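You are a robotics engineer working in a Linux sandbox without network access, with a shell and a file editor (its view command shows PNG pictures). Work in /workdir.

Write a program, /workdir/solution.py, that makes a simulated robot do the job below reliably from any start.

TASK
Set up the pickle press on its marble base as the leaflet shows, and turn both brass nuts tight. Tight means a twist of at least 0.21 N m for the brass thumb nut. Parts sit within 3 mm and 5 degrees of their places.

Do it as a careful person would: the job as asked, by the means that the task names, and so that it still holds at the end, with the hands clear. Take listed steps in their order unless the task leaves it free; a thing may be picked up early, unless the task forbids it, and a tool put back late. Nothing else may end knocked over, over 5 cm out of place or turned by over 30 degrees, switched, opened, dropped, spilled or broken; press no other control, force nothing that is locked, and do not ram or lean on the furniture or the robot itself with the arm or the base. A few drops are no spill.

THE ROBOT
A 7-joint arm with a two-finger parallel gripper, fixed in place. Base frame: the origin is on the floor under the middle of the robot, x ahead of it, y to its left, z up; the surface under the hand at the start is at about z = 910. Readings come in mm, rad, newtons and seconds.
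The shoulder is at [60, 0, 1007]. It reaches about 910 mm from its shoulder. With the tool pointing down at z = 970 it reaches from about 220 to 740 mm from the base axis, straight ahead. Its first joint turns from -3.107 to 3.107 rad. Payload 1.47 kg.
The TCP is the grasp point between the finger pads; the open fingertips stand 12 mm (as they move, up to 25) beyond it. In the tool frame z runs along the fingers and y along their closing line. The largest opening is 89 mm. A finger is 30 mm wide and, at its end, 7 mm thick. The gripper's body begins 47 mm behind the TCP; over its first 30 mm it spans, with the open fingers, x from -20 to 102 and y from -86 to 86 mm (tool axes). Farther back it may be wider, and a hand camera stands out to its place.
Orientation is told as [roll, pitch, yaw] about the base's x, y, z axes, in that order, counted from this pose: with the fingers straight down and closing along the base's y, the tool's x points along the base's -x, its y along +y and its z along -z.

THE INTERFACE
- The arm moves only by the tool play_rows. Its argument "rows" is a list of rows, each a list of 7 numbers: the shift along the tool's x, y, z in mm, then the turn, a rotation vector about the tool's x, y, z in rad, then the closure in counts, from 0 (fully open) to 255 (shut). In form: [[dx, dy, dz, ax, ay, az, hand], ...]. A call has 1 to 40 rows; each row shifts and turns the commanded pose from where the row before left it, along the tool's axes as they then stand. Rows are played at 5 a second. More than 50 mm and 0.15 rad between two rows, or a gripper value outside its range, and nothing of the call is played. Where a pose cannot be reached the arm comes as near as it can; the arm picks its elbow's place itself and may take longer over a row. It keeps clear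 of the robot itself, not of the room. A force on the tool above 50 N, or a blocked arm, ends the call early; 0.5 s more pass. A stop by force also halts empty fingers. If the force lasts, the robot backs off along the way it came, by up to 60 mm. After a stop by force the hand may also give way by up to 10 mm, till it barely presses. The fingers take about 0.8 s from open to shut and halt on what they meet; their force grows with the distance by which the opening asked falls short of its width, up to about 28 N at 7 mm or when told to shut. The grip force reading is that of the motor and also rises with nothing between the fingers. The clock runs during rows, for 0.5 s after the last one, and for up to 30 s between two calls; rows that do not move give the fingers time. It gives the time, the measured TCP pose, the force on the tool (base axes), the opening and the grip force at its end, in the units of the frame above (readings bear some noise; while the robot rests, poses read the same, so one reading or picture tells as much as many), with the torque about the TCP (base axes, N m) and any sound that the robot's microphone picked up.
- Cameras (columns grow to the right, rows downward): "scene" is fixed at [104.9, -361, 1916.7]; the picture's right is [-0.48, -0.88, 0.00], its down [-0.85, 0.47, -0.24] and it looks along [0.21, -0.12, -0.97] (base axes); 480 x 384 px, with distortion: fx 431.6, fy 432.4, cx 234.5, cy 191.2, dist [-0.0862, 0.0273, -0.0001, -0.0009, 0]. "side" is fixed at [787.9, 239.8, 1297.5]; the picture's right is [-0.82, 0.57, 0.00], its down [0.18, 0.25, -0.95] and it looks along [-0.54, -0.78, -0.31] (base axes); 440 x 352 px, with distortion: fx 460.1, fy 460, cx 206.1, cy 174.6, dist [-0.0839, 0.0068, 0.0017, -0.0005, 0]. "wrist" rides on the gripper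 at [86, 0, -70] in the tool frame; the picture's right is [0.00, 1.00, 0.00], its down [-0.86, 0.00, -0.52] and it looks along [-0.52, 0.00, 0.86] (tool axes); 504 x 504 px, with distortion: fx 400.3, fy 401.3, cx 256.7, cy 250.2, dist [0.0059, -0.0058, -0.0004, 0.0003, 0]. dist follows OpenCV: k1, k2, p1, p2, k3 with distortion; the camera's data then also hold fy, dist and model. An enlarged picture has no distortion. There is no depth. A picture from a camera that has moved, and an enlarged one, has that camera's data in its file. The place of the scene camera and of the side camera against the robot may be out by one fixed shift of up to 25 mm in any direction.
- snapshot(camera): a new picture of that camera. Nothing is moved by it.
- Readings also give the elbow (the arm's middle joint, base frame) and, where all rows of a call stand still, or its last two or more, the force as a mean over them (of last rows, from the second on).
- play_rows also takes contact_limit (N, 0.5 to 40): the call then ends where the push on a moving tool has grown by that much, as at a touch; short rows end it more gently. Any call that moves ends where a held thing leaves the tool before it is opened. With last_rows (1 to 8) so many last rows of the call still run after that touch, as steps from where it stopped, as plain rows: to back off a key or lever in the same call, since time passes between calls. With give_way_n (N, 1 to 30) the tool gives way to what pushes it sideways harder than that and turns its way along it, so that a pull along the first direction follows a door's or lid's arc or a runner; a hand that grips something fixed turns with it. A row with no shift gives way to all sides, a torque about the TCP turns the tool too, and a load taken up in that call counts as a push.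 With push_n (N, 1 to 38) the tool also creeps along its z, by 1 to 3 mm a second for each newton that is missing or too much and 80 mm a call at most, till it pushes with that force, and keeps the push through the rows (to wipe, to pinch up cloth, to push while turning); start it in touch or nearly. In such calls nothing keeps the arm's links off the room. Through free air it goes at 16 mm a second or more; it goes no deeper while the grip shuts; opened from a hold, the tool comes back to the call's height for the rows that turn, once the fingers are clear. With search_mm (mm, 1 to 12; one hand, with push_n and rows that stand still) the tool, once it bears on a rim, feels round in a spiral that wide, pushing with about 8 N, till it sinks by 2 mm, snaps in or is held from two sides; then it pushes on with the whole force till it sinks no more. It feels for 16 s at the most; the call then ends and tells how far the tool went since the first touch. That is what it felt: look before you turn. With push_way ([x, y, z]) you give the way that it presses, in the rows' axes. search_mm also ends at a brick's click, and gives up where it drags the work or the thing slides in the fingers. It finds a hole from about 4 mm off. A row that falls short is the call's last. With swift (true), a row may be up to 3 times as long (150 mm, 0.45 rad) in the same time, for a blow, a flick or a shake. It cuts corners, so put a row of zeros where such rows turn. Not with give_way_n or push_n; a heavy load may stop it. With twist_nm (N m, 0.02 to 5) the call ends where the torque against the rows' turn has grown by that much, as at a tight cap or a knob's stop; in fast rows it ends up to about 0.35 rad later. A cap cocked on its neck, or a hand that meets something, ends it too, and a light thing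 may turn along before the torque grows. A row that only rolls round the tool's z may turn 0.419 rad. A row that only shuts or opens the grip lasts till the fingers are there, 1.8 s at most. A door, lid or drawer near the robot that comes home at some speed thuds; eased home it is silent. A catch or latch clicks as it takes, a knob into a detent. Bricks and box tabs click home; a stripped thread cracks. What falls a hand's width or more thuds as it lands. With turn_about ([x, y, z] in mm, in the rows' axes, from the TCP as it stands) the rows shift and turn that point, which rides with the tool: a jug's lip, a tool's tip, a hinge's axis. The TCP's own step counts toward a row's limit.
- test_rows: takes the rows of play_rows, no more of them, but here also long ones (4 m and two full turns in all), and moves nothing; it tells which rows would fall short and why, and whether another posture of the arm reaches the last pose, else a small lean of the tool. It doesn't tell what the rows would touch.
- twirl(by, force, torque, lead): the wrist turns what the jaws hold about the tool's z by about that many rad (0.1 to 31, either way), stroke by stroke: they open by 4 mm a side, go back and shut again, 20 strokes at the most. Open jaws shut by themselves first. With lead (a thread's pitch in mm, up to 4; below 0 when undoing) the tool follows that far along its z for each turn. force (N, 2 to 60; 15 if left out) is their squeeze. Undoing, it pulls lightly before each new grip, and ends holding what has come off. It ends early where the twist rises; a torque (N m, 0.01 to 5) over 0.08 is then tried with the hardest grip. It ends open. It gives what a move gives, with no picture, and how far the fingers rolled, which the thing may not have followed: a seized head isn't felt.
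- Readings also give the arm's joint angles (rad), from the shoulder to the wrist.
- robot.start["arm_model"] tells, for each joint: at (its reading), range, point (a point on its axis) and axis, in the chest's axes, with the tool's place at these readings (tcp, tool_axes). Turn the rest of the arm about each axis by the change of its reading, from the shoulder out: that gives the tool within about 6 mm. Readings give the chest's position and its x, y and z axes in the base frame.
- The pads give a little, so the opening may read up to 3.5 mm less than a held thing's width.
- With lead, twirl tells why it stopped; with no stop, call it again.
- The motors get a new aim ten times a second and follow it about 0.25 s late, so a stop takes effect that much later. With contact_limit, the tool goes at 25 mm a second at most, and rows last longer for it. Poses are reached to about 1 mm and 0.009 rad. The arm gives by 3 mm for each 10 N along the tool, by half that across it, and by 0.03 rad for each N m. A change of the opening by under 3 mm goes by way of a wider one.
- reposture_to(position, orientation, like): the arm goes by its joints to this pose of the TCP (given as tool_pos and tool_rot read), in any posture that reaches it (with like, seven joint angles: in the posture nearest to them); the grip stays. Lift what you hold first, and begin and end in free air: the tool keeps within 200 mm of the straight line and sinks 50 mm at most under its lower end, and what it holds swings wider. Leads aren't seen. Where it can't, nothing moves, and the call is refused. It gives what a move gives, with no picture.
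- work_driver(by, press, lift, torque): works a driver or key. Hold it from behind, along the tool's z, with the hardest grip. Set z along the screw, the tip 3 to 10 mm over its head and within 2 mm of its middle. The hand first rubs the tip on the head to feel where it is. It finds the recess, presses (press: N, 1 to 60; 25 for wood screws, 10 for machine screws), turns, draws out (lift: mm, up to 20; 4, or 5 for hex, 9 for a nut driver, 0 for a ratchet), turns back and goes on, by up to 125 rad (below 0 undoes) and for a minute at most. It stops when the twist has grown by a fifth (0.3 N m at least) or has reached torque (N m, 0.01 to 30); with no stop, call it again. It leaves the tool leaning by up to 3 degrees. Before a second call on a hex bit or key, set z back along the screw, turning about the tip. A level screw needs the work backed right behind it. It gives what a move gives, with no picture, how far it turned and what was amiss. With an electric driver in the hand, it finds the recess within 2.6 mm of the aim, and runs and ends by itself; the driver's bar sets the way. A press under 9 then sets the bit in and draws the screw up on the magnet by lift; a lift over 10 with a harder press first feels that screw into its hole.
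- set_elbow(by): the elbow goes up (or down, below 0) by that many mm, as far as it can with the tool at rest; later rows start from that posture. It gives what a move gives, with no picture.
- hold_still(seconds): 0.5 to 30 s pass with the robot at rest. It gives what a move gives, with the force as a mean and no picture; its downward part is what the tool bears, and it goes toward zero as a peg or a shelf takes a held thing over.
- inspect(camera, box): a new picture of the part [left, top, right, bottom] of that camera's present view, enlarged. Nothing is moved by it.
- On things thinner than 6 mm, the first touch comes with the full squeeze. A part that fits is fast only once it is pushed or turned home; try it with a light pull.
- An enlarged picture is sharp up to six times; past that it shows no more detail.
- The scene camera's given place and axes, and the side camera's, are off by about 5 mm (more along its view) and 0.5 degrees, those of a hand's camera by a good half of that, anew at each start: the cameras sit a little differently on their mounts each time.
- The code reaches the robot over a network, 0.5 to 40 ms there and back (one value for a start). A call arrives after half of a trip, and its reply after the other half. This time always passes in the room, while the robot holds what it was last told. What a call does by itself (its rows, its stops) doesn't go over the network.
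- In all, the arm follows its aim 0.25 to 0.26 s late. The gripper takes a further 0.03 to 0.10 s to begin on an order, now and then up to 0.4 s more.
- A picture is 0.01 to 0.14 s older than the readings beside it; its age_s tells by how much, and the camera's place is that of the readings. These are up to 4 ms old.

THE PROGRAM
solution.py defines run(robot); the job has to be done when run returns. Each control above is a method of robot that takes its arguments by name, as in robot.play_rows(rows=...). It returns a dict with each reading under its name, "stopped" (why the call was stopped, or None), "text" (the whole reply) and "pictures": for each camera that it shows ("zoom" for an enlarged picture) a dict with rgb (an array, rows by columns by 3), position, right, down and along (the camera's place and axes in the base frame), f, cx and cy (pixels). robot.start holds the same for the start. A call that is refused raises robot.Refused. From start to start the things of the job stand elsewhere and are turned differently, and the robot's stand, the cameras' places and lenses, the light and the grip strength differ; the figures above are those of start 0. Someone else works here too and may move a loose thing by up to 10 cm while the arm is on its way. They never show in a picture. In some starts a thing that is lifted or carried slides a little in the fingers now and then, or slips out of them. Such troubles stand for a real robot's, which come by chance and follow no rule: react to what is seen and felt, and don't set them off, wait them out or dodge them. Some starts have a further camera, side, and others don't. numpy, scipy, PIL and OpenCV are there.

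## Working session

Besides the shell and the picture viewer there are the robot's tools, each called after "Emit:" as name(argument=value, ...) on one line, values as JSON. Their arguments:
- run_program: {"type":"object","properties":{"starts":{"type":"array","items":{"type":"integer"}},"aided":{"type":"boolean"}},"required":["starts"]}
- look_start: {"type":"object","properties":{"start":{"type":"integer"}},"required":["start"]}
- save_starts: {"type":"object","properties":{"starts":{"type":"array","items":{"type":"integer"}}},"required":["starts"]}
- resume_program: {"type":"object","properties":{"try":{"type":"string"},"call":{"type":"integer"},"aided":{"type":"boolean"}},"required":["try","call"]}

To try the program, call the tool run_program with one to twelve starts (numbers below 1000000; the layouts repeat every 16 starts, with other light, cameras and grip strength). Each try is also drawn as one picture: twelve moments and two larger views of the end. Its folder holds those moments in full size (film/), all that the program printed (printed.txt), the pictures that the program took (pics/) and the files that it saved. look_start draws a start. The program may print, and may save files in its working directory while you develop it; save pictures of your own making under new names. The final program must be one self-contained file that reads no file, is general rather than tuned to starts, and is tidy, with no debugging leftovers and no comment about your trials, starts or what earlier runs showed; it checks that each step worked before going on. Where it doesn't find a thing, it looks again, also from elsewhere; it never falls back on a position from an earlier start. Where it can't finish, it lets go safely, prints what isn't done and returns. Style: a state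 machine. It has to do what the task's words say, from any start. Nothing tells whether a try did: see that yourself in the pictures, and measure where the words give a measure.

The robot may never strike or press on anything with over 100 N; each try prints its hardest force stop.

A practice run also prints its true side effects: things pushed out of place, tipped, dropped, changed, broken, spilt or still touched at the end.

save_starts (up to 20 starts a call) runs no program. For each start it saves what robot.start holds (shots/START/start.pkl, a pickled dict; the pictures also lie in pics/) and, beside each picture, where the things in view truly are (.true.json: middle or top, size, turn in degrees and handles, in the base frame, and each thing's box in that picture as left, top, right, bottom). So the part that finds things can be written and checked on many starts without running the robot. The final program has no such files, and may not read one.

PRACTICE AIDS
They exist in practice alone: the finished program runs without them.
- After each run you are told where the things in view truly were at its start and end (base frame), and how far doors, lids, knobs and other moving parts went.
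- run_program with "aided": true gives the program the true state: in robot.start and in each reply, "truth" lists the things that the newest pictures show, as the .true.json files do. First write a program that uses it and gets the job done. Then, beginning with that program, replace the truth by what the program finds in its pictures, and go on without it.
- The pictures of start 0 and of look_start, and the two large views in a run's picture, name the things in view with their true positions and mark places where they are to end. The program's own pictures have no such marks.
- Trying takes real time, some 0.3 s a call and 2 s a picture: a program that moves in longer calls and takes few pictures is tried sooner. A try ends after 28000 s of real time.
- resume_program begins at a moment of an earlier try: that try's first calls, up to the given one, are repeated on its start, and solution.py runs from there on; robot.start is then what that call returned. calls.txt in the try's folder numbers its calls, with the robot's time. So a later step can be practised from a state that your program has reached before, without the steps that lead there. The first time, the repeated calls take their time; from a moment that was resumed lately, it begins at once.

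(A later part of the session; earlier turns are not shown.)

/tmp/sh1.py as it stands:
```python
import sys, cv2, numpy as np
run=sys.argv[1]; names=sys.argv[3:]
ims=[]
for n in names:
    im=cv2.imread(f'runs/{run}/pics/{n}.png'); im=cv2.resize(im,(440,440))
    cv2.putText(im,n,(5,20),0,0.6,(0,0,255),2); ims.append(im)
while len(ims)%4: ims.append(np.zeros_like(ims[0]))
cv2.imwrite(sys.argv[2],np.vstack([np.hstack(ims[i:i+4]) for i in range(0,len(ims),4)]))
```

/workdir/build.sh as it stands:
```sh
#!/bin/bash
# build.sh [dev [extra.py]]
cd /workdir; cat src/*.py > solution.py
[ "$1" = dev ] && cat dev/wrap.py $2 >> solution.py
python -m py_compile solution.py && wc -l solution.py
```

View /tmp/o150.png

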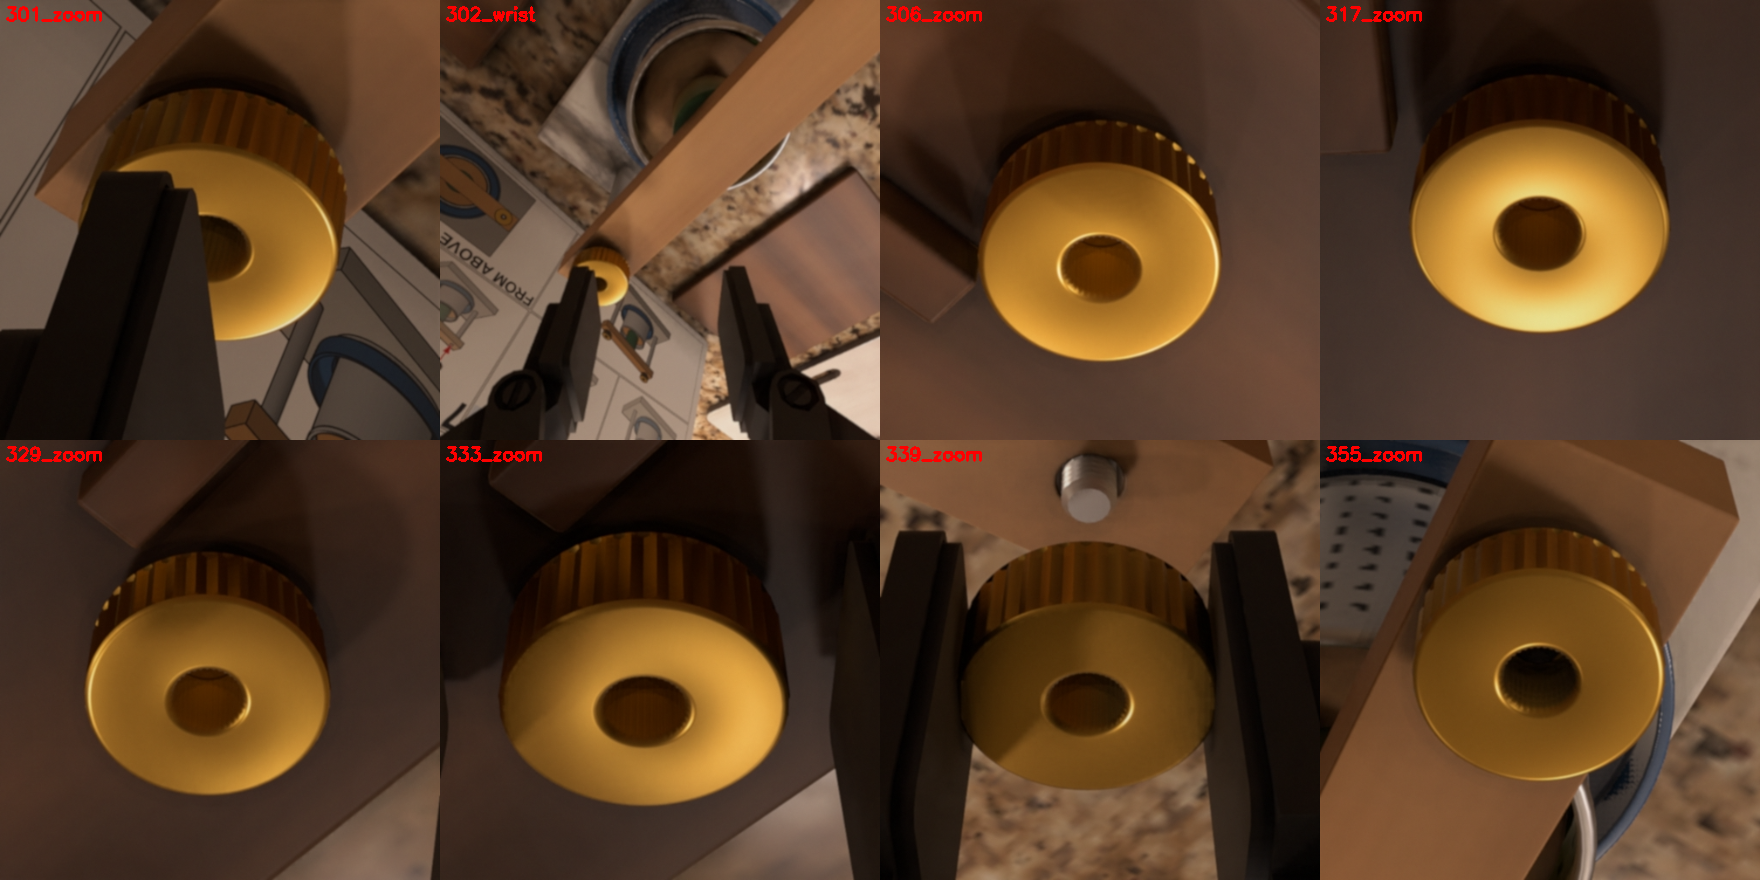

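Emit:
run_program(starts=[154,155,156,157,158,159,160,161,162,163,164,165])

```text
start 154: the program ran to its end; ended at 622 s after 214 calls; force stops 0; side effects: none; picture: runs/042_start154/film.png
truly, at the start (base frame, mm): press base middle [389.0, -431.0, 985.0], turned -135.0 degrees; drip dish middle [598.0, -285.0, 934.0], turned -130.0 degrees; cucumber basket middle [481.0, -209.0, 955.0], turned 37.0 degrees; wooden pressing plate middle [312.0, -602.0, 940.0], turned -135.0 degrees; green pressing block middle [236.0, -563.0, 942.0], turned 39.0 degrees; cross bar middle [196.0, -624.0, 939.0], turned -45.0 degrees; brass thumb nut middle [226.0, -478.0, 930.0], turned -135.0 degrees; brass thumb nut middle [183.0, -522.0, 930.0], turned -135.0 degrees; dish board middle [540.0, -272.0, 916.0], turned -130.0 degrees
truly, at the end (base frame, mm): press base middle [389.0, -431.0, 985.0], turned -135.0 degrees; drip dish middle [390.0, -432.0, 946.0], turned -129.0 degrees; cucumber basket middle [390.0, -431.0, 972.0], turned 38.0 degrees; wooden pressing plate middle [389.0, -431.0, 1001.0], turned -135.0 degrees; green pressing block middle [389.0, -431.0, 1014.0], turned 36.0 degrees; cross bar middle [390.0, -431.0, 1044.0], turned -135.0 degrees; brass thumb nut middle [450.0, -370.0, 1061.0], turned 132.0 degrees; brass thumb nut middle [328.0, -492.0, 1061.0], turned 129.0 degrees; pickle press leaflet middle [544.0, -544.0, 1055.0], turned -135.0 degrees; bar board middle [241.0, -580.0, 920.0], turned -135.0 degrees; wine glass middle [410.0, -789.0, 1032.0], turned -135.0 degrees; blender cord middle [153.0, -694.0, 925.0]; blender plug middle [-53.0, -491.0, 1060.0], turned 135.0 degrees; dish board middle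 [540.0, -272.0, 916.0], turned -130.0 degrees; bowl cupboard drawer middle [237.0, -413.0, 786.0], slid to 0.0 (shut 0.0, open 475.0); blender speed dial middle [471.0, -841.0, 995.0], turned to 0.0 degrees (shut 0.0, open 120.0)
truly, parts that move: cancel button slides from 0 (shut) to 2 (open) mm: -0 at the start, -0 to -0 on the way, -0 at the end; bowl cupboard drawer slides from 0 (shut) to 475 (open) mm: 0 at the start, 0 to 0 on the way, 0 at the end; browning dial turns from 0 (shut) to 250 (open) degrees: 0 at the start, 0 to 0 on the way, 0 at the end; toaster lever slides from 0 (shut) to 48 (open) mm: -0 at the start, -0 to -0 on the way, -0 at the end; blender speed dial turns from 0 (shut) to 120 (open) degrees: 0 at the start, 0 to 0 on the way, 0 at the end
The press is set up and both nuts are tight.

start 155: the program ran to its end; ended at 642 s after 234 calls; force stops 0; side effects: none; picture: runs/042_start155/film.png
truly, at the start (base frame, mm): press base middle [318.0, -502.0, 985.0], turned -135.0 degrees; drip dish middle [523.0, -370.0, 934.0], turned -135.0 degrees; cucumber basket middle [446.0, -247.0, 955.0], turned -34.0 degrees; wooden pressing plate middle [212.0, -684.0, 940.0], turned -133.0 degrees; green pressing block middle [146.0, -630.0, 942.0], turned -133.0 degrees; cross bar middle [97.0, -711.0, 939.0], turned -43.0 degrees; brass thumb nut middle [122.0, -563.0, 930.0], turned -133.0 degrees; brass thumb nut middle [80.0, -609.0, 930.0], turned -133.0 degrees; dish board middle [467.0, -353.0, 916.0], turned -135.0 degrees; pickle press leaflet middle [474.0, -615.0, 1055.0], turned -135.0 degrees; bowl cupboard drawer middle [166.0, -484.0, 786.0], slid to 0.0 (shut 0.0, open 475.0); bar board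 middle [140.0, -665.0, 920.0], turned -133.0 degrees
truly, at the end (base frame, mm): press base middle [318.0, -502.0, 985.0], turned -135.0 degrees; drip dish middle [318.0, -503.0, 946.0], turned -135.0 degrees; cucumber basket middle [319.0, -503.0, 972.0], turned -35.0 degrees; wooden pressing plate middle [319.0, -502.0, 1001.0], turned -134.0 degrees; green pressing block middle [319.0, -502.0, 1014.0], turned -133.0 degrees; cross bar middle [319.0, -502.0, 1044.0], turned 45.0 degrees; brass thumb nut middle [379.0, -441.0, 1061.0], turned 132.0 degrees; brass thumb nut middle [257.0, -562.0, 1061.0], turned 107.0 degrees; pickle press leaflet middle [474.0, -615.0, 1055.0], turned -135.0 degrees; bar board middle [140.0, -665.0, 920.0], turned -133.0 degrees; wine glass middle [340.0, -860.0, 1032.0], turned -135.0 degrees; dish board middle [467.0, -353.0, 916.0], turned -135.0 degrees; blender cord middle [82.0, -765.0, 925.0]; blender plug middle [-123.0, -562.0, 1060.0], turned 135.0 degrees; bowl cupboard drawer middle [166.0, -484.0, 786.0], slid to 0.0 (shut 0.0, open 475.0); nearly spent towel roll middle [542.0, -714.0, 932.0], turned -127.0 degrees
truly, parts that move: bowl cupboard drawer slides from 0 (shut) to 475 (open) mm: 0 at the start, 0 to 0 on the way, 0 at the end; cancel button slides from 0 (shut) to 2 (open) mm: -0 at the start, -0 to -0 on the way, -0 at the end; browning dial turns from 0 (shut) to 250 (open) degrees: 0 at the start, 0 to 0 on the way, 0 at the end; toaster lever slides from 0 (shut) to 48 (open) mm: -0 at the start, -0 to -0 on the way, -0 at the end; blender speed dial turns from 0 (shut) to 120 (open) degrees: 0 at the start, 0 to 0 on the way, 0 at the end
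The press is set up and both nuts are tight.

start 156: the program ran to its end; ended at 652 s after 240 calls; force stops 0; side effects: none; picture: runs/042_start156/film.png
truly, at the start (base frame, mm): press base middle [530.0, -30.0, 985.0], turned -90.0 degrees; drip dish middle [582.0, 208.0, 934.0], turned -90.0 degrees; cucumber basket middle [467.0, 150.0, 955.0], turned -90.0 degrees; wooden pressing plate middle [596.0, -205.0, 940.0], turned -90.0 degrees; green pressing block middle [511.0, -210.0, 942.0], turned -90.0 degrees; cross bar middle [530.0, -303.0, 939.0], turned 0.0 degrees; brass thumb nut middle [448.0, -178.0, 930.0], turned -90.0 degrees; brass thumb nut middle [437.0, -256.0, 930.0], turned -17.0 degrees; dish board middle [530.0, 180.0, 916.0], turned -90.0 degrees
truly, at the end (base frame, mm): press base middle [530.0, -30.0, 985.0], turned -90.0 degrees; drip dish middle [531.0, -30.0, 946.0], turned -90.0 degrees; cucumber basket middle [531.0, -29.0, 972.0], turned -91.0 degrees; wooden pressing plate middle [530.0, -30.0, 1001.0], turned -46.0 degrees; green pressing block middle [531.0, -31.0, 1014.0], turned -91.0 degrees; cross bar middle [530.0, -30.0, 1044.0], turned 90.0 degrees; brass thumb nut middle [530.0, 56.0, 1061.0], turned -155.0 degrees; brass thumb nut middle [529.0, -116.0, 1061.0], turned -109.0 degrees; pickle press leaflet middle [719.0, 0.0, 1055.0], turned -90.0 degrees; bar board middle [530.0, -240.0, 920.0], turned -90.0 degrees; wine glass middle [798.0, -268.0, 1032.0], turned -90.0 degrees; blender cord middle [548.0, -383.0, 925.0]; dish board middle [530.0, 180.0, 916.0], turned -90.0 degrees; blender plug middle [260.0, -385.0, 1060.0], turned 180.0 degrees; binder clip middle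 [913.0, -185.0, 1067.0], turned -10.0 degrees; nearly spent towel roll middle [838.0, -22.0, 932.0], turned -82.0 degrees
truly, parts that move: bowl cupboard drawer slides from 0 (shut) to 475 (open) mm: 0 at the start, 0 to 0 on the way, 0 at the end; cancel button slides from 0 (shut) to 2 (open) mm: -0 at the start, -0 to -0 on the way, -0 at the end; browning dial turns from 0 (shut) to 250 (open) degrees: 0 at the start, 0 to 0 on the way, 0 at the end; toaster lever slides from 0 (shut) to 48 (open) mm: -0 at the start, -0 to -0 on the way, -0 at the end; blender speed dial turns from 0 (shut) to 120 (open) degrees: 0 at the start, 0 to 0 on the way, 0 at the end
thumb nut: it slipped out of the fingers
The press is set up and both nuts are tight.

start 157: the program ran to its end; ended at 684 s after 274 calls; force stops 0; side effects: none; picture: runs/042_start157/film.png
truly, at the start (base frame, mm): press base middle [232.0, -494.0, 985.0], turned 116.0 degrees; drip dish middle [488.0, -406.0, 934.0], turned -135.0 degrees; cucumber basket middle [338.0, -344.0, 955.0], turned 34.0 degrees; wooden pressing plate middle [206.0, -708.0, 940.0], turned -135.0 degrees; green pressing block middle [111.0, -655.0, 942.0], turned -134.0 degrees; cross bar middle [90.0, -730.0, 939.0], turned -45.0 degrees; brass thumb nut middle [120.0, -584.0, 930.0], turned -135.0 degrees; brass thumb nut middle [60.0, -627.0, 930.0], turned -37.0 degrees; blender plug middle [-159.0, -597.0, 1060.0], turned 135.0 degrees; bar board middle [134.0, -686.0, 920.0], turned -135.0 degrees; dish board middle [431.0, -389.0, 916.0], turned -135.0 degrees; bowl cupboard drawer middle [131.0, -519.0, 786.0], slid to 0.0 (shut 0.0, open 475.0)
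truly, at the end (base frame, mm): press base middle [232.0, -494.0, 985.0], turned 115.0 degrees; drip dish middle [233.0, -494.0, 946.0], turned -139.0 degrees; cucumber basket middle [233.0, -495.0, 972.0], turned 31.0 degrees; wooden pressing plate middle [232.0, -494.0, 1001.0], turned -140.0 degrees; green pressing block middle [231.0, -495.0, 1014.0], turned -139.0 degrees; cross bar middle [232.0, -494.0, 1044.0], turned 115.0 degrees; brass thumb nut middle [268.0, -571.0, 1061.0], turned 127.0 degrees; brass thumb nut middle [195.0, -416.0, 1061.0], turned -141.0 degrees; dish board middle [431.0, -389.0, 916.0], turned -135.0 degrees; pickle press leaflet middle [438.0, -650.0, 1055.0], turned -135.0 degrees; bar board middle [134.0, -686.0, 920.0], turned -135.0 degrees; bowl cupboard drawer middle [131.0, -519.0, 786.0], slid to 0.0 (shut 0.0, open 475.0); blender plug middle [-159.0, -597.0, 1060.0], turned 135.0 degrees
truly, parts that move: bowl cupboard drawer slides from 0 (shut) to 475 (open) mm: 0 at the start, 0 to 0 on the way, 0 at the end; cancel button slides from 0 (shut) to 2 (open) mm: -0 at the start, -0 to -0 on the way, -0 at the end; browning dial turns from 0 (shut) to 250 (open) degrees: 0 at the start, 0 to 0 on the way, 0 at the end; toaster lever slides from 0 (shut) to 48 (open) mm: -0 at the start, -0 to -0 on the way, -0 at the end; blender speed dial turns from 0 (shut) to 120 (open) degrees: 0 at the start, 0 to 0 on the way, 0 at the end
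The press is set up and both nuts are tight.

start 158: the program ran to its end; ended at 604 s after 213 calls; force stops 0; side effects: none; picture: runs/042_start158/film.png
truly, at the start (base frame, mm): press base middle [340.0, -449.0, 985.0], turned -43.0 degrees; drip dish middle [611.0, -352.0, 934.0], turned -135.0 degrees; cucumber basket middle [467.0, -284.0, 955.0], turned -129.0 degrees; wooden pressing plate middle [304.0, -661.0, 940.0], turned -138.0 degrees; green pressing block middle [243.0, -601.0, 942.0], turned -138.0 degrees; cross bar middle [186.0, -677.0, 939.0], turned -48.0 degrees; brass thumb nut middle [225.0, -532.0, 930.0], turned -138.0 degrees; brass thumb nut middle [179.0, -574.0, 930.0], turned -138.0 degrees; blender plug middle [-53.0, -562.0, 1060.0], turned 135.0 degrees; bar board middle [233.0, -635.0, 920.0], turned -138.0 degrees
truly, at the end (base frame, mm): press base middle [340.0, -449.0, 985.0], turned -43.0 degrees; drip dish middle [340.0, -449.0, 946.0], turned -134.0 degrees; cucumber basket middle [340.0, -449.0, 972.0], turned -128.0 degrees; wooden pressing plate middle [340.0, -449.0, 1001.0], turned -136.0 degrees; green pressing block middle [339.0, -449.0, 1014.0], turned -136.0 degrees; cross bar middle [340.0, -449.0, 1044.0], turned -43.0 degrees; brass thumb nut middle [403.0, -507.0, 1061.0], turned 130.0 degrees; brass thumb nut middle [277.0, -390.0, 1061.0], turned 131.0 degrees; bar board middle [233.0, -635.0, 920.0], turned -138.0 degrees; pickle press leaflet middle [544.0, -615.0, 1055.0], turned -135.0 degrees; dish board middle [554.0, -335.0, 916.0], turned -135.0 degrees; blender plug middle [-53.0, -562.0, 1060.0], turned 135.0 degrees; bowl cupboard drawer middle [237.0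, -484.0, 786.0], slid to 0.0 (shut 0.0, open 475.0)
truly, parts that move: bowl cupboard drawer slides from 0 (shut) to 475 (open) mm: 0 at the start, 0 to 0 on the way, 0 at the end; cancel button slides from 0 (shut) to 2 (open) mm: -0 at the start, -0 to -0 on the way, -0 at the end; browning dial turns from 0 (shut) to 250 (open) degrees: 0 at the start, 0 to 0 on the way, 0 at the end
The press is set up and both nuts are tight.

start 159: the program ran to its end; ended at 659 s after 234 calls; force stops 0; side effects: none; picture: runs/042_start159/film.png
truly, at the start (base frame, mm): press base middle [530.0, -30.0, 985.0], turned -90.0 degrees; drip dish middle [572.0, 231.0, 934.0], turned -84.0 degrees; cucumber basket middle [443.0, 185.0, 955.0], turned 85.0 degrees; wooden pressing plate middle [596.0, -205.0, 940.0], turned -90.0 degrees; green pressing block middle [511.0, -210.0, 942.0], turned -90.0 degrees; cross bar middle [530.0, -303.0, 939.0], turned 0.0 degrees; brass thumb nut middle [448.0, -178.0, 930.0], turned -90.0 degrees; brass thumb nut middle [435.0, -236.0, 930.0], turned 86.0 degrees; blender plug middle [260.0, -385.0, 1060.0], turned 180.0 degrees; bar board middle [530.0, -240.0, 920.0], turned -90.0 degrees; pickle press leaflet middle [719.0, 0.0, 1055.0], turned -90.0 degrees; bowl cupboard drawer middle [409.0, -125.0, 786.0], slid to 0.0 (shut 0.0, open 475.0); blender cord middle [548.0, -383.0, 925.0]
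truly, at the end (base frame, mm): press base middle [530.0, -30.0, 985.0], turned -90.0 degrees; drip dish middle [530.0, -30.0, 946.0], turned -98.0 degrees; cucumber basket middle [530.0, -30.0, 972.0], turned 87.0 degrees; wooden pressing plate middle [529.0, -30.0, 1001.0], turned -97.0 degrees; green pressing block middle [529.0, -30.0, 1014.0], turned -42.0 degrees; cross bar middle [530.0, -30.0, 1044.0], turned -90.0 degrees; brass thumb nut middle [530.0, -116.0, 1061.0], turned 174.0 degrees; brass thumb nut middle [529.0, 56.0, 1061.0], turned -7.0 degrees; pickle press leaflet middle [719.0, 0.0, 1055.0], turned -90.0 degrees; dish board middle [523.0, 198.0, 916.0], turned -84.0 degrees; cancel button middle [807.0, 184.0, 987.0], slid to -0.0 (shut 0.0, open 2.0); browning dial middle [802.0, 184.0, 948.0], turned to 0.0 degrees (shut 0.0, open 250.0); bar board middle [530.0, -240.0, 920.0], turned -90.0 degrees; nearly spent towel roll middle [838.0, -22.0, 932.0], turned -82.0 degrees; toaster lever middle [875.0, 189.0, 1020.0], slid to -0.0 (shut 0.0, open 48.0); wine glass middle [798.0, -268.0, 1032.0], turned -90.0 degrees
truly, parts that move: bowl cupboard drawer slides from 0 (shut) to 475 (open) mm: 0 at the start, 0 to 0 on the way, 0 at the end; cancel button slides from 0 (shut) to 2 (open) mm: -0 at the start, -0 to -0 on the way, -0 at the end; browning dial turns from 0 (shut) to 250 (open) degrees: 0 at the start, 0 to 0 on the way, 0 at the end; toaster lever slides from 0 (shut) to 48 (open) mm: -0 at the start, -0 to -0 on the way, -0 at the end
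pressing block: it slipped out of the fingers
The press is set up and both nuts are tight.

start 160: the program ran to its end; ended at 636 s after 236 calls; force stops 0; side effects: none; picture: runs/042_start160/film.png
truly, at the start (base frame, mm): press base middle [389.0, -502.0, 985.0], turned -135.0 degrees; drip dish middle [584.0, -340.0, 934.0], turned -143.0 degrees; cucumber basket middle [469.0, -283.0, 955.0], turned -143.0 degrees; wooden pressing plate middle [278.0, -688.0, 940.0], turned -138.0 degrees; green pressing block middle [217.0, -628.0, 942.0], turned -138.0 degrees; cross bar middle [161.0, -704.0, 939.0], turned -48.0 degrees; brass thumb nut middle [199.0, -560.0, 930.0], turned -138.0 degrees; brass thumb nut middle [153.0, -601.0, 930.0], turned -138.0 degrees; dish board middle [531.0, -316.0, 916.0], turned -143.0 degrees
truly, at the end (base frame, mm): press base middle [389.0, -502.0, 985.0], turned -135.0 degrees; drip dish middle [389.0, -501.0, 946.0], turned -159.0 degrees; cucumber basket middle [389.0, -503.0, 972.0], turned -143.0 degrees; wooden pressing plate middle [389.0, -502.0, 1001.0], turned -139.0 degrees; green pressing block middle [389.0, -502.0, 1014.0], turned -139.0 degrees; cross bar middle [389.0, -503.0, 1044.0], turned 45.0 degrees; brass thumb nut middle [450.0, -441.0, 1061.0], turned 128.0 degrees; brass thumb nut middle [328.0, -563.0, 1061.0], turned 128.0 degrees; pickle press leaflet middle [553.0, -597.0, 1055.0], turned -135.0 degrees; bar board middle [208.0, -663.0, 920.0], turned -138.0 degrees; blender plug middle [-53.0, -562.0, 1060.0], turned 135.0 degrees; blender cord middle [153.0, -765.0, 925.0]; dish board middle [531.0, -316.0, 916.0], turned -143.0 degrees; bowl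 cupboard drawer middle [237.0, -484.0, 786.0], slid to 0.0 (shut 0.0, open 475.0); wine glass middle [410.0, -860.0, 1032.0], turned -135.0 degrees
truly, parts that move: cancel button slides from 0 (shut) to 2 (open) mm: -0 at the start, -0 to -0 on the way, -0 at the end; browning dial turns from 0 (shut) to 250 (open) degrees: 0 at the start, 0 to 0 on the way, 0 at the end; bowl cupboard drawer slides from 0 (shut) to 475 (open) mm: 0 at the start, 0 to 0 on the way, 0 at the end; toaster lever slides from 0 (shut) to 48 (open) mm: -0 at the start, -0 to -0 on the way, -0 at the end; blender speed dial turns from 0 (shut) to 120 (open) degrees: 0 at the start, 0 to 0 on the way, 0 at the end; blender drive turns from 0 (shut) to 180 (open) degrees: -0 at the start, -0 to -0 on the way, -0 at the end
The press is set up and both nuts are tight.

start 161: the program ran to its end; ended at 640 s after 234 calls; force stops 0; side effects: none; picture: runs/042_start161/film.png
truly, at the start (base frame, mm): press base middle [389.0, -502.0, 985.0], turned -135.0 degrees; drip dish middle [594.0, -370.0, 934.0], turned -135.0 degrees; cucumber basket middle [469.0, -289.0, 955.0], turned -162.0 degrees; wooden pressing plate middle [287.0, -677.0, 940.0], turned -134.0 degrees; green pressing block middle [190.0, -645.0, 942.0], turned -142.0 degrees; cross bar middle [172.0, -702.0, 939.0], turned -44.0 degrees; brass thumb nut middle [209.0, -584.0, 930.0], turned -62.0 degrees; brass thumb nut middle [156.0, -600.0, 930.0], turned -134.0 degrees; blender plug middle [-53.0, -562.0, 1060.0], turned 135.0 degrees
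truly, at the end (base frame, mm): press base middle [389.0, -502.0, 985.0], turned -135.0 degrees; drip dish middle [389.0, -502.0, 946.0], turned -135.0 degrees; cucumber basket middle [389.0, -502.0, 972.0], turned -163.0 degrees; wooden pressing plate middle [389.0, -502.0, 1001.0], turned -134.0 degrees; green pressing block middle [388.0, -502.0, 1014.0], turned -127.0 degrees; cross bar middle [389.0, -501.0, 1044.0], turned 45.0 degrees; brass thumb nut middle [450.0, -441.0, 1061.0], turned -154.0 degrees; brass thumb nut middle [328.0, -562.0, 1061.0], turned 134.0 degrees; pickle press leaflet middle [544.0, -615.0, 1055.0], turned -135.0 degrees; bar board middle [215.0, -657.0, 920.0], turned -134.0 degrees; blender plug middle [-53.0, -562.0, 1060.0], turned 135.0 degrees; dish board middle [537.0, -353.0, 916.0], turned -135.0 degrees; blender cord middle [153.0, -765.0, 925.0]; bowl cupboard drawer middle [237.0, -484.0, 786.0], slid to 0.0 (shut 0.0, open 475.0); wine glass middle [410.0, -860.0, 1032.0], turned -135.0 degrees
truly, parts that move: cancel button slides from 0 (shut) to 2 (open) mm: -0 at the start, -0 to -0 on the way, -0 at the end; browning dial turns from 0 (shut) to 250 (open) degrees: 0 at the start, 0 to 0 on the way, 0 at the end; bowl cupboard drawer slides from 0 (shut) to 475 (open) mm: 0 at the start, 0 to 0 on the way, 0 at the end; toaster lever slides from 0 (shut) to 48 (open) mm: -0 at the start, -0 to -0 on the way, -0 at the end
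The press is set up and both nuts are tight.

start 162: the program ran to its end; ended at 636 s after 228 calls; force stops 0; side effects: none; picture: runs/042_start162/film.png
truly, at the start (base frame, mm): press base middle [354.0, -423.0, 985.0], turned 139.0 degrees; drip dish middle [594.0, -370.0, 934.0], turned -135.0 degrees; cucumber basket middle [454.0, -300.0, 955.0], turned 105.0 degrees; wooden pressing plate middle [298.0, -673.0, 940.0], turned -134.0 degrees; green pressing block middle [233.0, -618.0, 942.0], turned -134.0 degrees; cross bar middle [183.0, -699.0, 939.0], turned -44.0 degrees; brass thumb nut middle [287.0, -518.0, 918.0], turned -57.0 degrees; brass thumb nut middle [164.0, -615.0, 930.0], turned -128.0 degrees; blender plug middle [-53.0, -562.0, 1060.0], turned 135.0 degrees
truly, at the end (base frame, mm): press base middle [354.0, -424.0, 985.0], turned 139.0 degrees; drip dish middle [355.0, -423.0, 946.0], turned -131.0 degrees; cucumber basket middle [355.0, -424.0, 972.0], turned 108.0 degrees; wooden pressing plate middle [354.0, -425.0, 1001.0], turned -130.0 degrees; green pressing block middle [354.0, -425.0, 1014.0], turned -130.0 degrees; cross bar middle [354.0, -424.0, 1044.0], turned -41.0 degrees; brass thumb nut middle [419.0, -480.0, 1061.0], turned -149.0 degrees; brass thumb nut middle [290.0, -367.0, 1061.0], turned 143.0 degrees; dish board middle [537.0, -353.0, 916.0], turned -135.0 degrees; pickle press leaflet middle [544.0, -615.0, 1055.0], turned -135.0 degrees; bar board middle [226.0, -653.0, 920.0], turned -134.0 degrees; blender plug middle [-53.0, -562.0, 1060.0], turned 135.0 degrees; bowl cupboard drawer middle [237.0, -484.0, 786.0], slid to 0.0 (shut 0.0, open 475.0)
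truly, parts that move: bowl cupboard drawer slides from 0 (shut) to 475 (open) mm: 0 at the start, 0 to 0 on the way, 0 at the end; cancel button slides from 0 (shut) to 2 (open) mm: -0 at the start, -0 to -0 on the way, -0 at the end; browning dial turns from 0 (shut) to 250 (open) degrees: 0 at the start, 0 to 0 on the way, 0 at the end; toaster lever slides from 0 (shut) to 48 (open) mm: -0 at the start, -0 to -0 on the way, -0 at the end; blender speed dial turns from 0 (shut) to 120 (open) degrees: 0 at the start, 0 to 0 on the way, 0 at the end
thumb nut: the fingers met something on their way down
The press is set up and both nuts are tight.

start 163: the program ran to its end; ended at 615 s after 214 calls; force stops 0; side effects: none; picture: runs/042_start163/film.png
truly, at the start (base frame, mm): press base middle [389.0, -502.0, 985.0], turned -135.0 degrees; drip dish middle [594.0, -370.0, 934.0], turned -135.0 degrees; cucumber basket middle [472.0, -330.0, 955.0], turned -135.0 degrees; wooden pressing plate middle [312.0, -672.0, 940.0], turned -135.0 degrees; green pressing block middle [248.0, -616.0, 942.0], turned -135.0 degrees; cross bar middle [196.0, -695.0, 939.0], turned -45.0 degrees; brass thumb nut middle [226.0, -549.0, 930.0], turned -135.0 degrees; brass thumb nut middle [175.0, -584.0, 930.0], turned -1.0 degrees; blender plug middle [-53.0, -562.0, 1060.0], turned 135.0 degrees; bar board middle [241.0, -650.0, 920.0], turned -135.0 degrees; blender cord middle [153.0, -765.0, 925.0]; bowl cupboard drawer middle [237.0, -484.0, 786.0], slid to 0.0 (shut 0.0, open 475.0)
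truly, at the end (base frame, mm): press base middle [389.0, -502.0, 985.0], turned -135.0 degrees; drip dish middle [388.0, -502.0, 946.0], turned -134.0 degrees; cucumber basket middle [389.0, -502.0, 972.0], turned -136.0 degrees; wooden pressing plate middle [389.0, -501.0, 1001.0], turned -150.0 degrees; green pressing block middle [389.0, -502.0, 1014.0], turned -136.0 degrees; cross bar middle [389.0, -502.0, 1044.0], turned 45.0 degrees; brass thumb nut middle [450.0, -441.0, 1061.0], turned 133.0 degrees; brass thumb nut middle [328.0, -562.0, 1061.0], turned -94.0 degrees; bar board middle [241.0, -650.0, 920.0], turned -135.0 degrees; pickle press leaflet middle [544.0, -615.0, 1055.0], turned -135.0 degrees; blender plug middle [-53.0, -562.0, 1060.0], turned 135.0 degrees; dish board middle [537.0, -353.0, 916.0], turned -135.0 degrees; blender cord middle [153.0, -765.0, 925.0]; bowl cupboard drawer middle [237.0, -484.0, 786.0], slid to 0.0 (shut 0.0, open 475.0); wine glass middle [410.0, -860.0, 1032.0], turned -135.0 degrees
truly, parts that move: bowl cupboard drawer slides from 0 (shut) to 475 (open) mm: 0 at the start, 0 to 0 on the way, 0 at the end; cancel button slides from 0 (shut) to 2 (open) mm: -0 at the start, -0 to -0 on the way, -0 at the end; browning dial turns from 0 (shut) to 250 (open) degrees: 0 at the start, 0 to 0 on the way, 0 at the end; blender speed dial turns from 0 (shut) to 120 (open) degrees: 0 at the start, 0 to 0 on the way, 0 at the end; toaster lever slides from 0 (shut) to 48 (open) mm: -0 at the start, -0 to -0 on the way, -0 at the end
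The press is set up and both nuts are tight.

start 164: the program ran to its end; ended at 604 s after 246 calls; force stops 0; side effects: none; picture: runs/042_start164/film.png
truly, at the start (base frame, mm): press base middle [389.0, -502.0, 985.0], turned -135.0 degrees; drip dish middle [594.0, -370.0, 934.0], turned -135.0 degrees; cucumber basket middle [467.0, -298.0, 955.0], turned -29.0 degrees; wooden pressing plate middle [295.0, -679.0, 940.0], turned -132.0 degrees; green pressing block middle [229.0, -626.0, 942.0], turned -132.0 degrees; cross bar middle [181.0, -707.0, 939.0], turned -42.0 degrees; brass thumb nut middle [204.0, -560.0, 930.0], turned -132.0 degrees; brass thumb nut middle [150.0, -600.0, 930.0], turned -13.0 degrees; blender plug middle [-53.0, -562.0, 1060.0], turned 135.0 degrees; bar board middle [223.0, -661.0, 920.0], turned -132.0 degrees
truly, at the end (base frame, mm): press base middle [389.0, -502.0, 985.0], turned -135.0 degrees; drip dish middle [388.0, -502.0, 946.0], turned -136.0 degrees; cucumber basket middle [389.0, -502.0, 972.0], turned -29.0 degrees; wooden pressing plate middle [404.0, -614.0, 946.0], turned -133.0 degrees; green pressing block middle [229.0, -626.0, 942.0], turned -132.0 degrees; cross bar middle [181.0, -707.0, 939.0], turned -42.0 degrees; brass thumb nut middle [204.0, -560.0, 930.0], turned -132.0 degrees; brass thumb nut middle [150.0, -600.0, 930.0], turned -13.0 degrees; blender plug middle [-53.0, -562.0, 1060.0], turned 135.0 degrees; pickle press leaflet middle [544.0, -615.0, 1055.0], turned -135.0 degrees; bar board middle [223.0, -661.0, 920.0], turned -132.0 degrees; dish board middle [537.0, -353.0, 916.0], turned -135.0 degrees
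truly, parts that move: browning dial turns from 0 (shut) to 250 (open) degrees: 0 at the start, 0 to 0 on the way, 0 at the end; bowl cupboard drawer slides from 0 (shut) to 475 (open) mm: 0 at the start, 0 to 0 on the way, 0 at the end; toaster lever slides from 0 (shut) to 48 (open) mm: -0 at the start, -0 to -0 on the way, -0 at the end; blender speed dial turns from 0 (shut) to 120 (open) degrees: 0 at the start, 0 to 0 on the way, 0 at the end
pressing plate: it slipped out of the fingers
pressing plate: the hand finds no way to take it
pressing plate: the hand finds no way to take it
pressing plate: the hand finds no way to take it
pressing plate: the hand finds no way to take it
pressing plate: the hand finds no way to take it
pressing plate: the hand finds no way to take it
pressing plate: the hand finds no way to take it
pressing plate: the hand finds no way to take it
pressing plate: the hand finds no way to take it
pressing plate: the hand finds no way to take it
pressing plate: the hand finds no way to take it
pressing plate: the hand finds no way to take it
pressing plate: the hand finds no way to take it
pressing plate: the hand finds no way to take it
pressing plate: the hand finds no way to take it
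Not done: pressing plate, pressing block, cross bar, thumb nut, thumb nut

start 165: the program ran to its end; ended at 638 s after 229 calls; force stops 0; side effects: none; picture: runs/042_start165/film.png
truly, at the start (base frame, mm): press base middle [389.0, -431.0, 985.0], turned -135.0 degrees; drip dish middle [594.0, -300.0, 934.0], turned -135.0 degrees; cucumber basket middle [499.0, -182.0, 955.0], turned -141.0 degrees; wooden pressing plate middle [312.0, -602.0, 940.0], turned -135.0 degrees; green pressing block middle [222.0, -566.0, 942.0], turned -55.0 degrees; cross bar middle [196.0, -624.0, 939.0], turned -45.0 degrees; brass thumb nut middle [208.0, -475.0, 930.0], turned -81.0 degrees; brass thumb nut middle [182.0, -522.0, 930.0], turned -135.0 degrees; blender plug middle [-53.0, -491.0, 1060.0], turned 135.0 degrees; bar board middle [240.0, -580.0, 920.0], turned -135.0 degrees
truly, at the end (base frame, mm): press base middle [389.0, -431.0, 985.0], turned -135.0 degrees; drip dish middle [388.0, -432.0, 946.0], turned -134.0 degrees; cucumber basket middle [389.0, -432.0, 972.0], turned -140.0 degrees; wooden pressing plate middle [388.0, -432.0, 1001.0], turned -135.0 degrees; green pressing block middle [389.0, -432.0, 1014.0], turned -10.0 degrees; cross bar middle [389.0, -431.0, 1044.0], turned -135.0 degrees; brass thumb nut middle [450.0, -370.0, 1061.0], turned -175.0 degrees; brass thumb nut middle [328.0, -492.0, 1061.0], turned 126.0 degrees; pickle press leaflet middle [544.0, -544.0, 1055.0], turned -135.0 degrees; bar board middle [240.0, -580.0, 920.0], turned -135.0 degrees; wine glass middle [410.0, -789.0, 1032.0], turned -135.0 degrees; blender cord middle [153.0, -694.0, 925.0]; dish board middle [537.0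, -283.0, 916.0], turned -135.0 degrees; blender plug middle [-53.0, -491.0, 1060.0], turned 135.0 degrees; nearly spent towel roll middle [613.0, -644.0, 932.0], turned -127.0 degrees; blender speed dial middle [471.0, -841.0, 995.0], turned to 0.0 degrees (shut 0.0, open 120.0)
truly, parts that move: cancel button slides from 0 (shut) to 2 (open) mm: -0 at the start, -0 to -0 on the way, -0 at the end; browning dial turns from 0 (shut) to 250 (open) degrees: 0 at the start, 0 to 0 on the way, 0 at the end; toaster lever slides from 0 (shut) to 48 (open) mm: -0 at the start, -0 to -0 on the way, -0 at the end; blender speed dial turns from 0 (shut) to 120 (open) degrees: 0 at the start, 0 to 0 on the way, 0 at the end
thumb nut: it is no longer where it was
The press is set up and both nuts are tight.
```

```bash
cd /workdir; awk '$2>150' runs/042_start164/calls.txt | awk '{printf "%s:%s:%s  ", $1,$2,$4} END{print ""}' | fold -w 200 | head -8; ls runs/042_start164/pics | grep png | sed -n 28,60p | tr '\n' ' '
```

```text
82:150.4:play_rows  83:151.2:reposture_to  84:151.2:inspect  85:152.6:play_rows  86:153.4:reposture_to  87:155.9:play_rows  88:156.0:inspect  89:157.9:play_rows  90:159.5:play_rows  91:161.4:play_rows
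  92:164.0:play_rows  93:166.0:hold_still  94:167.8:play_rows  95:169.9:play_rows  96:171.4:play_rows  97:172.9:play_rows  98:173.7:reposture_to  99:173.7:snapshot  100:176.4:play_rows  101:177.2:repo
sture_to  102:177.2:snapshot  103:208.1:play_rows  104:211.1:play_rows  105:211.9:reposture_to  106:211.9:snapshot  107:213.4:play_rows  108:214.2:reposture_to  109:214.2:snapshot  110:216.4:play_rows
  111:217.1:reposture_to  112:217.2:snapshot  113:218.7:play_rows  114:219.5:reposture_to  115:219.5:snapshot  116:224.5:play_rows  117:225.3:reposture_to  118:225.3:snapshot  119:229.3:play_rows  120
:230.1:reposture_to  121:230.1:snapshot  122:231.7:play_rows  123:232.4:reposture_to  124:232.5:snapshot  125:234.8:play_rows  126:235.6:reposture_to  127:235.7:snapshot  128:237.0:play_rows  129:237.
8:reposture_to  130:237.8:snapshot  131:268.8:play_rows  132:271.3:play_rows  133:272.3:play_rows  134:274.7:play_rows  135:275.5:reposture_to  136:275.5:snapshot  137:278.2:play_rows  138:279.0:repos
ture_to  139:279.0:snapshot  140:297.4:play_rows  141:299.5:play_rows  142:300.5:play_rows  143:302.4:play_rows  144:303.1:reposture_to  145:303.2:snapshot  146:305.0:play_rows  147:305.8:reposture_to
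  148:305.8:snapshot  149:323.1:play_rows  150:325.4:play_rows  151:326.4:play_rows  152:328.2:play_rows  153:328.9:reposture_to  154:329.0:snapshot  155:329.8:reposture_to  156:329.9:snapshot  157:35
101_zoom.png 106_zoom.png 118_wrist.png 122_wrist.png 127_wrist.png 130_wrist.png 133_wrist.png 137_wrist.png 140_wrist.png 143_wrist.png 147_wrist.png 150_wrist.png 153_wrist.png 160_wrist.png 163_wrist.png 170_wrist.png 173_wrist.png 180_wrist.png 182_wrist.png 189_wrist.png 191_wrist.png 198_wrist.png 200_wrist.png 207_wrist.png 209_wrist.png 216_wrist.png 218_wrist.png 225_wrist.png 227_wrist.png 234_wrist.png 236_wrist.png 243_wrist.png 245_wrist.png 
```

View /workdir/runs/042_start164/film.png

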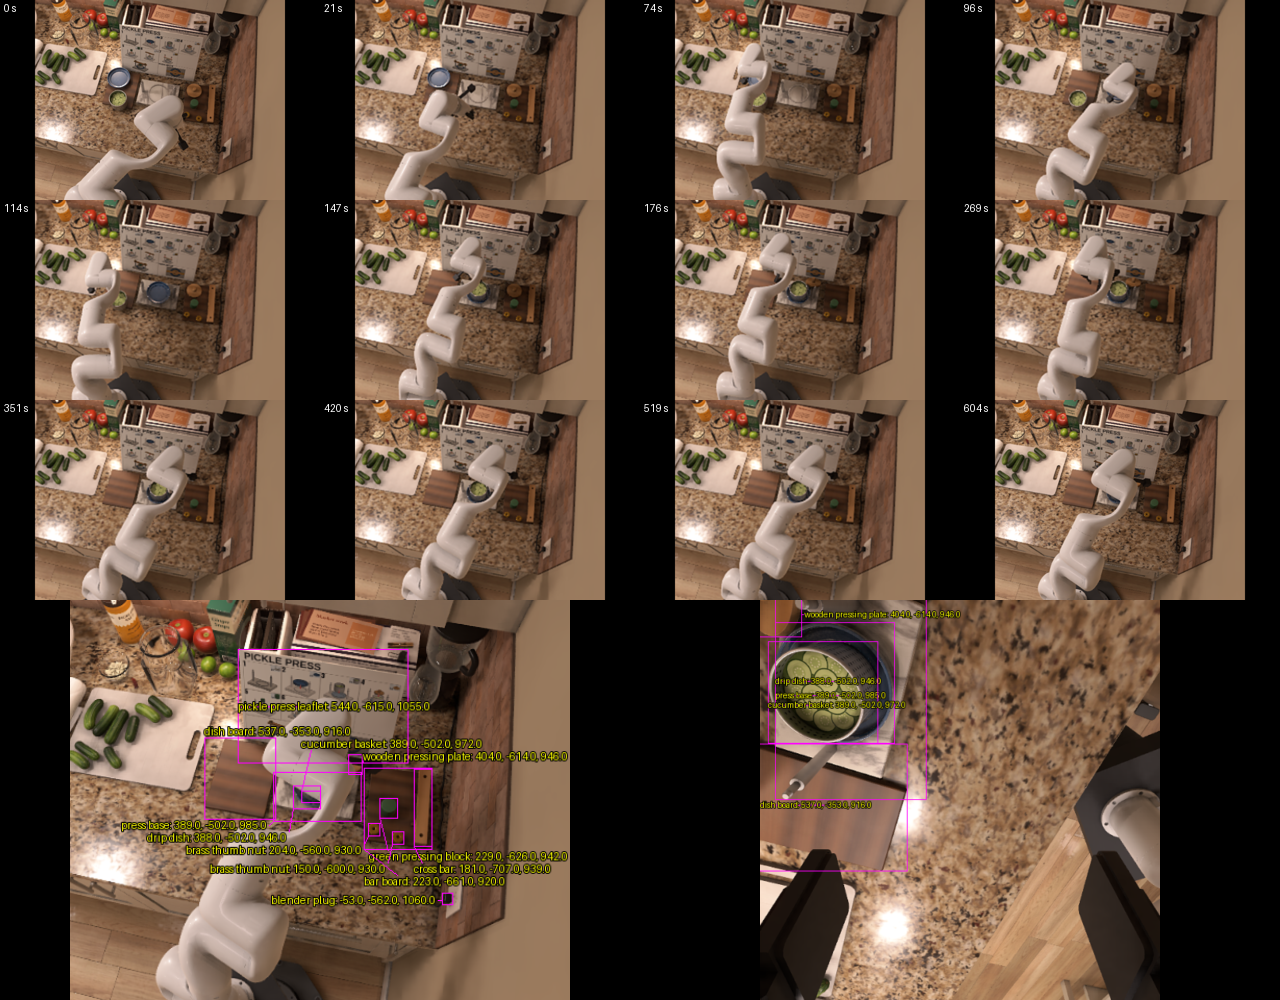

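```bash
cd /workdir && python3 /tmp/sh1.py 042_start164 /tmp/o164.png 118_wrist 122_wrist 130_wrist 160_wrist && cat dev/t23.py | head -40; sed -n 1,40p dev/mk.py; ls dev
```

```text
# replays every check_press of some runs
exec(open('/workdir/dev/ut.py').read())
for run in sys.argv[1:]:
    D=load(run); L=D['log']; out=[]
    B=[T for n,w,name,T,e,c in D['fits'] if name=='marble base' and w=='refine'][0]
    for n,w,name,T,e,c in D['fits']:
        if name!='marble base' or w!='refine' or n<36 or e>=0.7 or n>300: continue
        job=job_at(D,n); job.base.T=B.copy(); v=view_at(D,n); job.arm.look=lambda *a: v
        still=refine(BASE,B,[v],job.others(job.base),STILL,windows=(1,.7,.5)); near=refine(BASE,B,[v],job.others(job.base),NUDGED)
        job.check_press(); d=invert(B)@job.base.T
        print(run,n,f'still {still.edges:.2f} near {near.edges:.2f} size {near.size}',(invert(B)@near.T)[:2,3],'->',d[:2,3],round(np.degrees(heading(d)),2),flush=True)
# mk.py RUN CALL "settings" scenario.py : builds a dev solution that goes on from that call
exec(open('/workdir/dev/ut.py').read())
import zlib,base64,subprocess
run,call=sys.argv[1],int(sys.argv[2]); D=load(run); job=job_at(D,call)
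w=dict(D['log'][0][2]['pictures']['wrist']); w={k:(np.asarray(v).tolist() if k!='rgb' else v.shape) for k,v in w.items() if k!='truth'}
S=dict(w=w,mount=D['mount'].tolist(),counter=D['counter'].tolist(),planes=[(n.tolist(),float(o)) for n,o in D['planes']],bare=np.packbits(D['bare']).tobytes(),middle=D['middle'].tolist(),T=[p.T.tolist() for p in [job.base]+job.parts],done=[bool(p.done) for p in job.parts])
print([(p.kind.name,p.done) for p in job.parts])
src=f'''
import zlib as _z, base64 as _b
_S=_pk.loads(_z.decompress(_b.b64decode({base64.b64encode(zlib.compress(pickle.dumps(S)))!r})))
_init=Job.__init__
def _again(job,rec):
    w=dict(_S['w'],rgb=np.zeros(_S['w']['rgb'],np.uint8)); rec.start=dict(rec.start,pictures=dict(wrist=w)); rec.log[0]=('start',{{}},rec.start)
    if 'tool_pos' not in rec.start: rec.start.update({{k:v for k,v in rec.r.hold_still(seconds=0.5).items() if k!='pictures'}})
    _init(job,rec); a=job.arm; a.mount,a.counter=np.array(_S['mount']),np.array(_S['counter']); a.closure=round(255*(1-a.opening/FULL_OPENING))
    job.planes=[(np.array(n),o) for n,o in _S['planes']]; job.middle=np.array(_S['middle'])
    job.bare=np.unpackbits(np.frombuffer(_S['bare'],np.uint8))[:CELLS*CELLS].reshape(CELLS,CELLS).astype(bool)
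    for p,T in zip([job.base]+job.parts,_S['T']): p.T=np.array(T)
    for p,d in zip(job.parts,_S['done']): p.done=d
    job.survey=lambda: job.next_part
    rec.fits+=[(0,'given',p.kind.name,p.T,1,1) for p in [job.base]+job.parts]
Job.__init__=_again
{sys.argv[3]}
'''+(open(sys.argv[4]).read() if len(sys.argv)>4 else '')
open('/tmp/x.py','w').write(src); subprocess.run('./build.sh dev /tmp/x.py',shell=True,cwd='/workdir')
drop.py
e1.py
e10.py
e11.py
e12.py
e2.py
e3.py
e4.py
e5.py
e6.py
e7.py
e8.py
e9.py
ed.py
fake.py
fake2.py
ik.py
ik2.py
lib0.py
lost_on_stud.py
mk.py
oracle.py
show.py
t1.py
t10.py
t11.py
t12.py
t13.py
t14.py
t15.py
t16.py
t17.py
t18.py
t19.py
t2.py
t20.py
t21.py
t22.py
t23.py
t3.py
t4.py
t5.py
t6.py
t7.py
t8.py
t9.py
torque.py
tr.sh
ut.py
vis0.py
wrap.py
wrong_base.py
```

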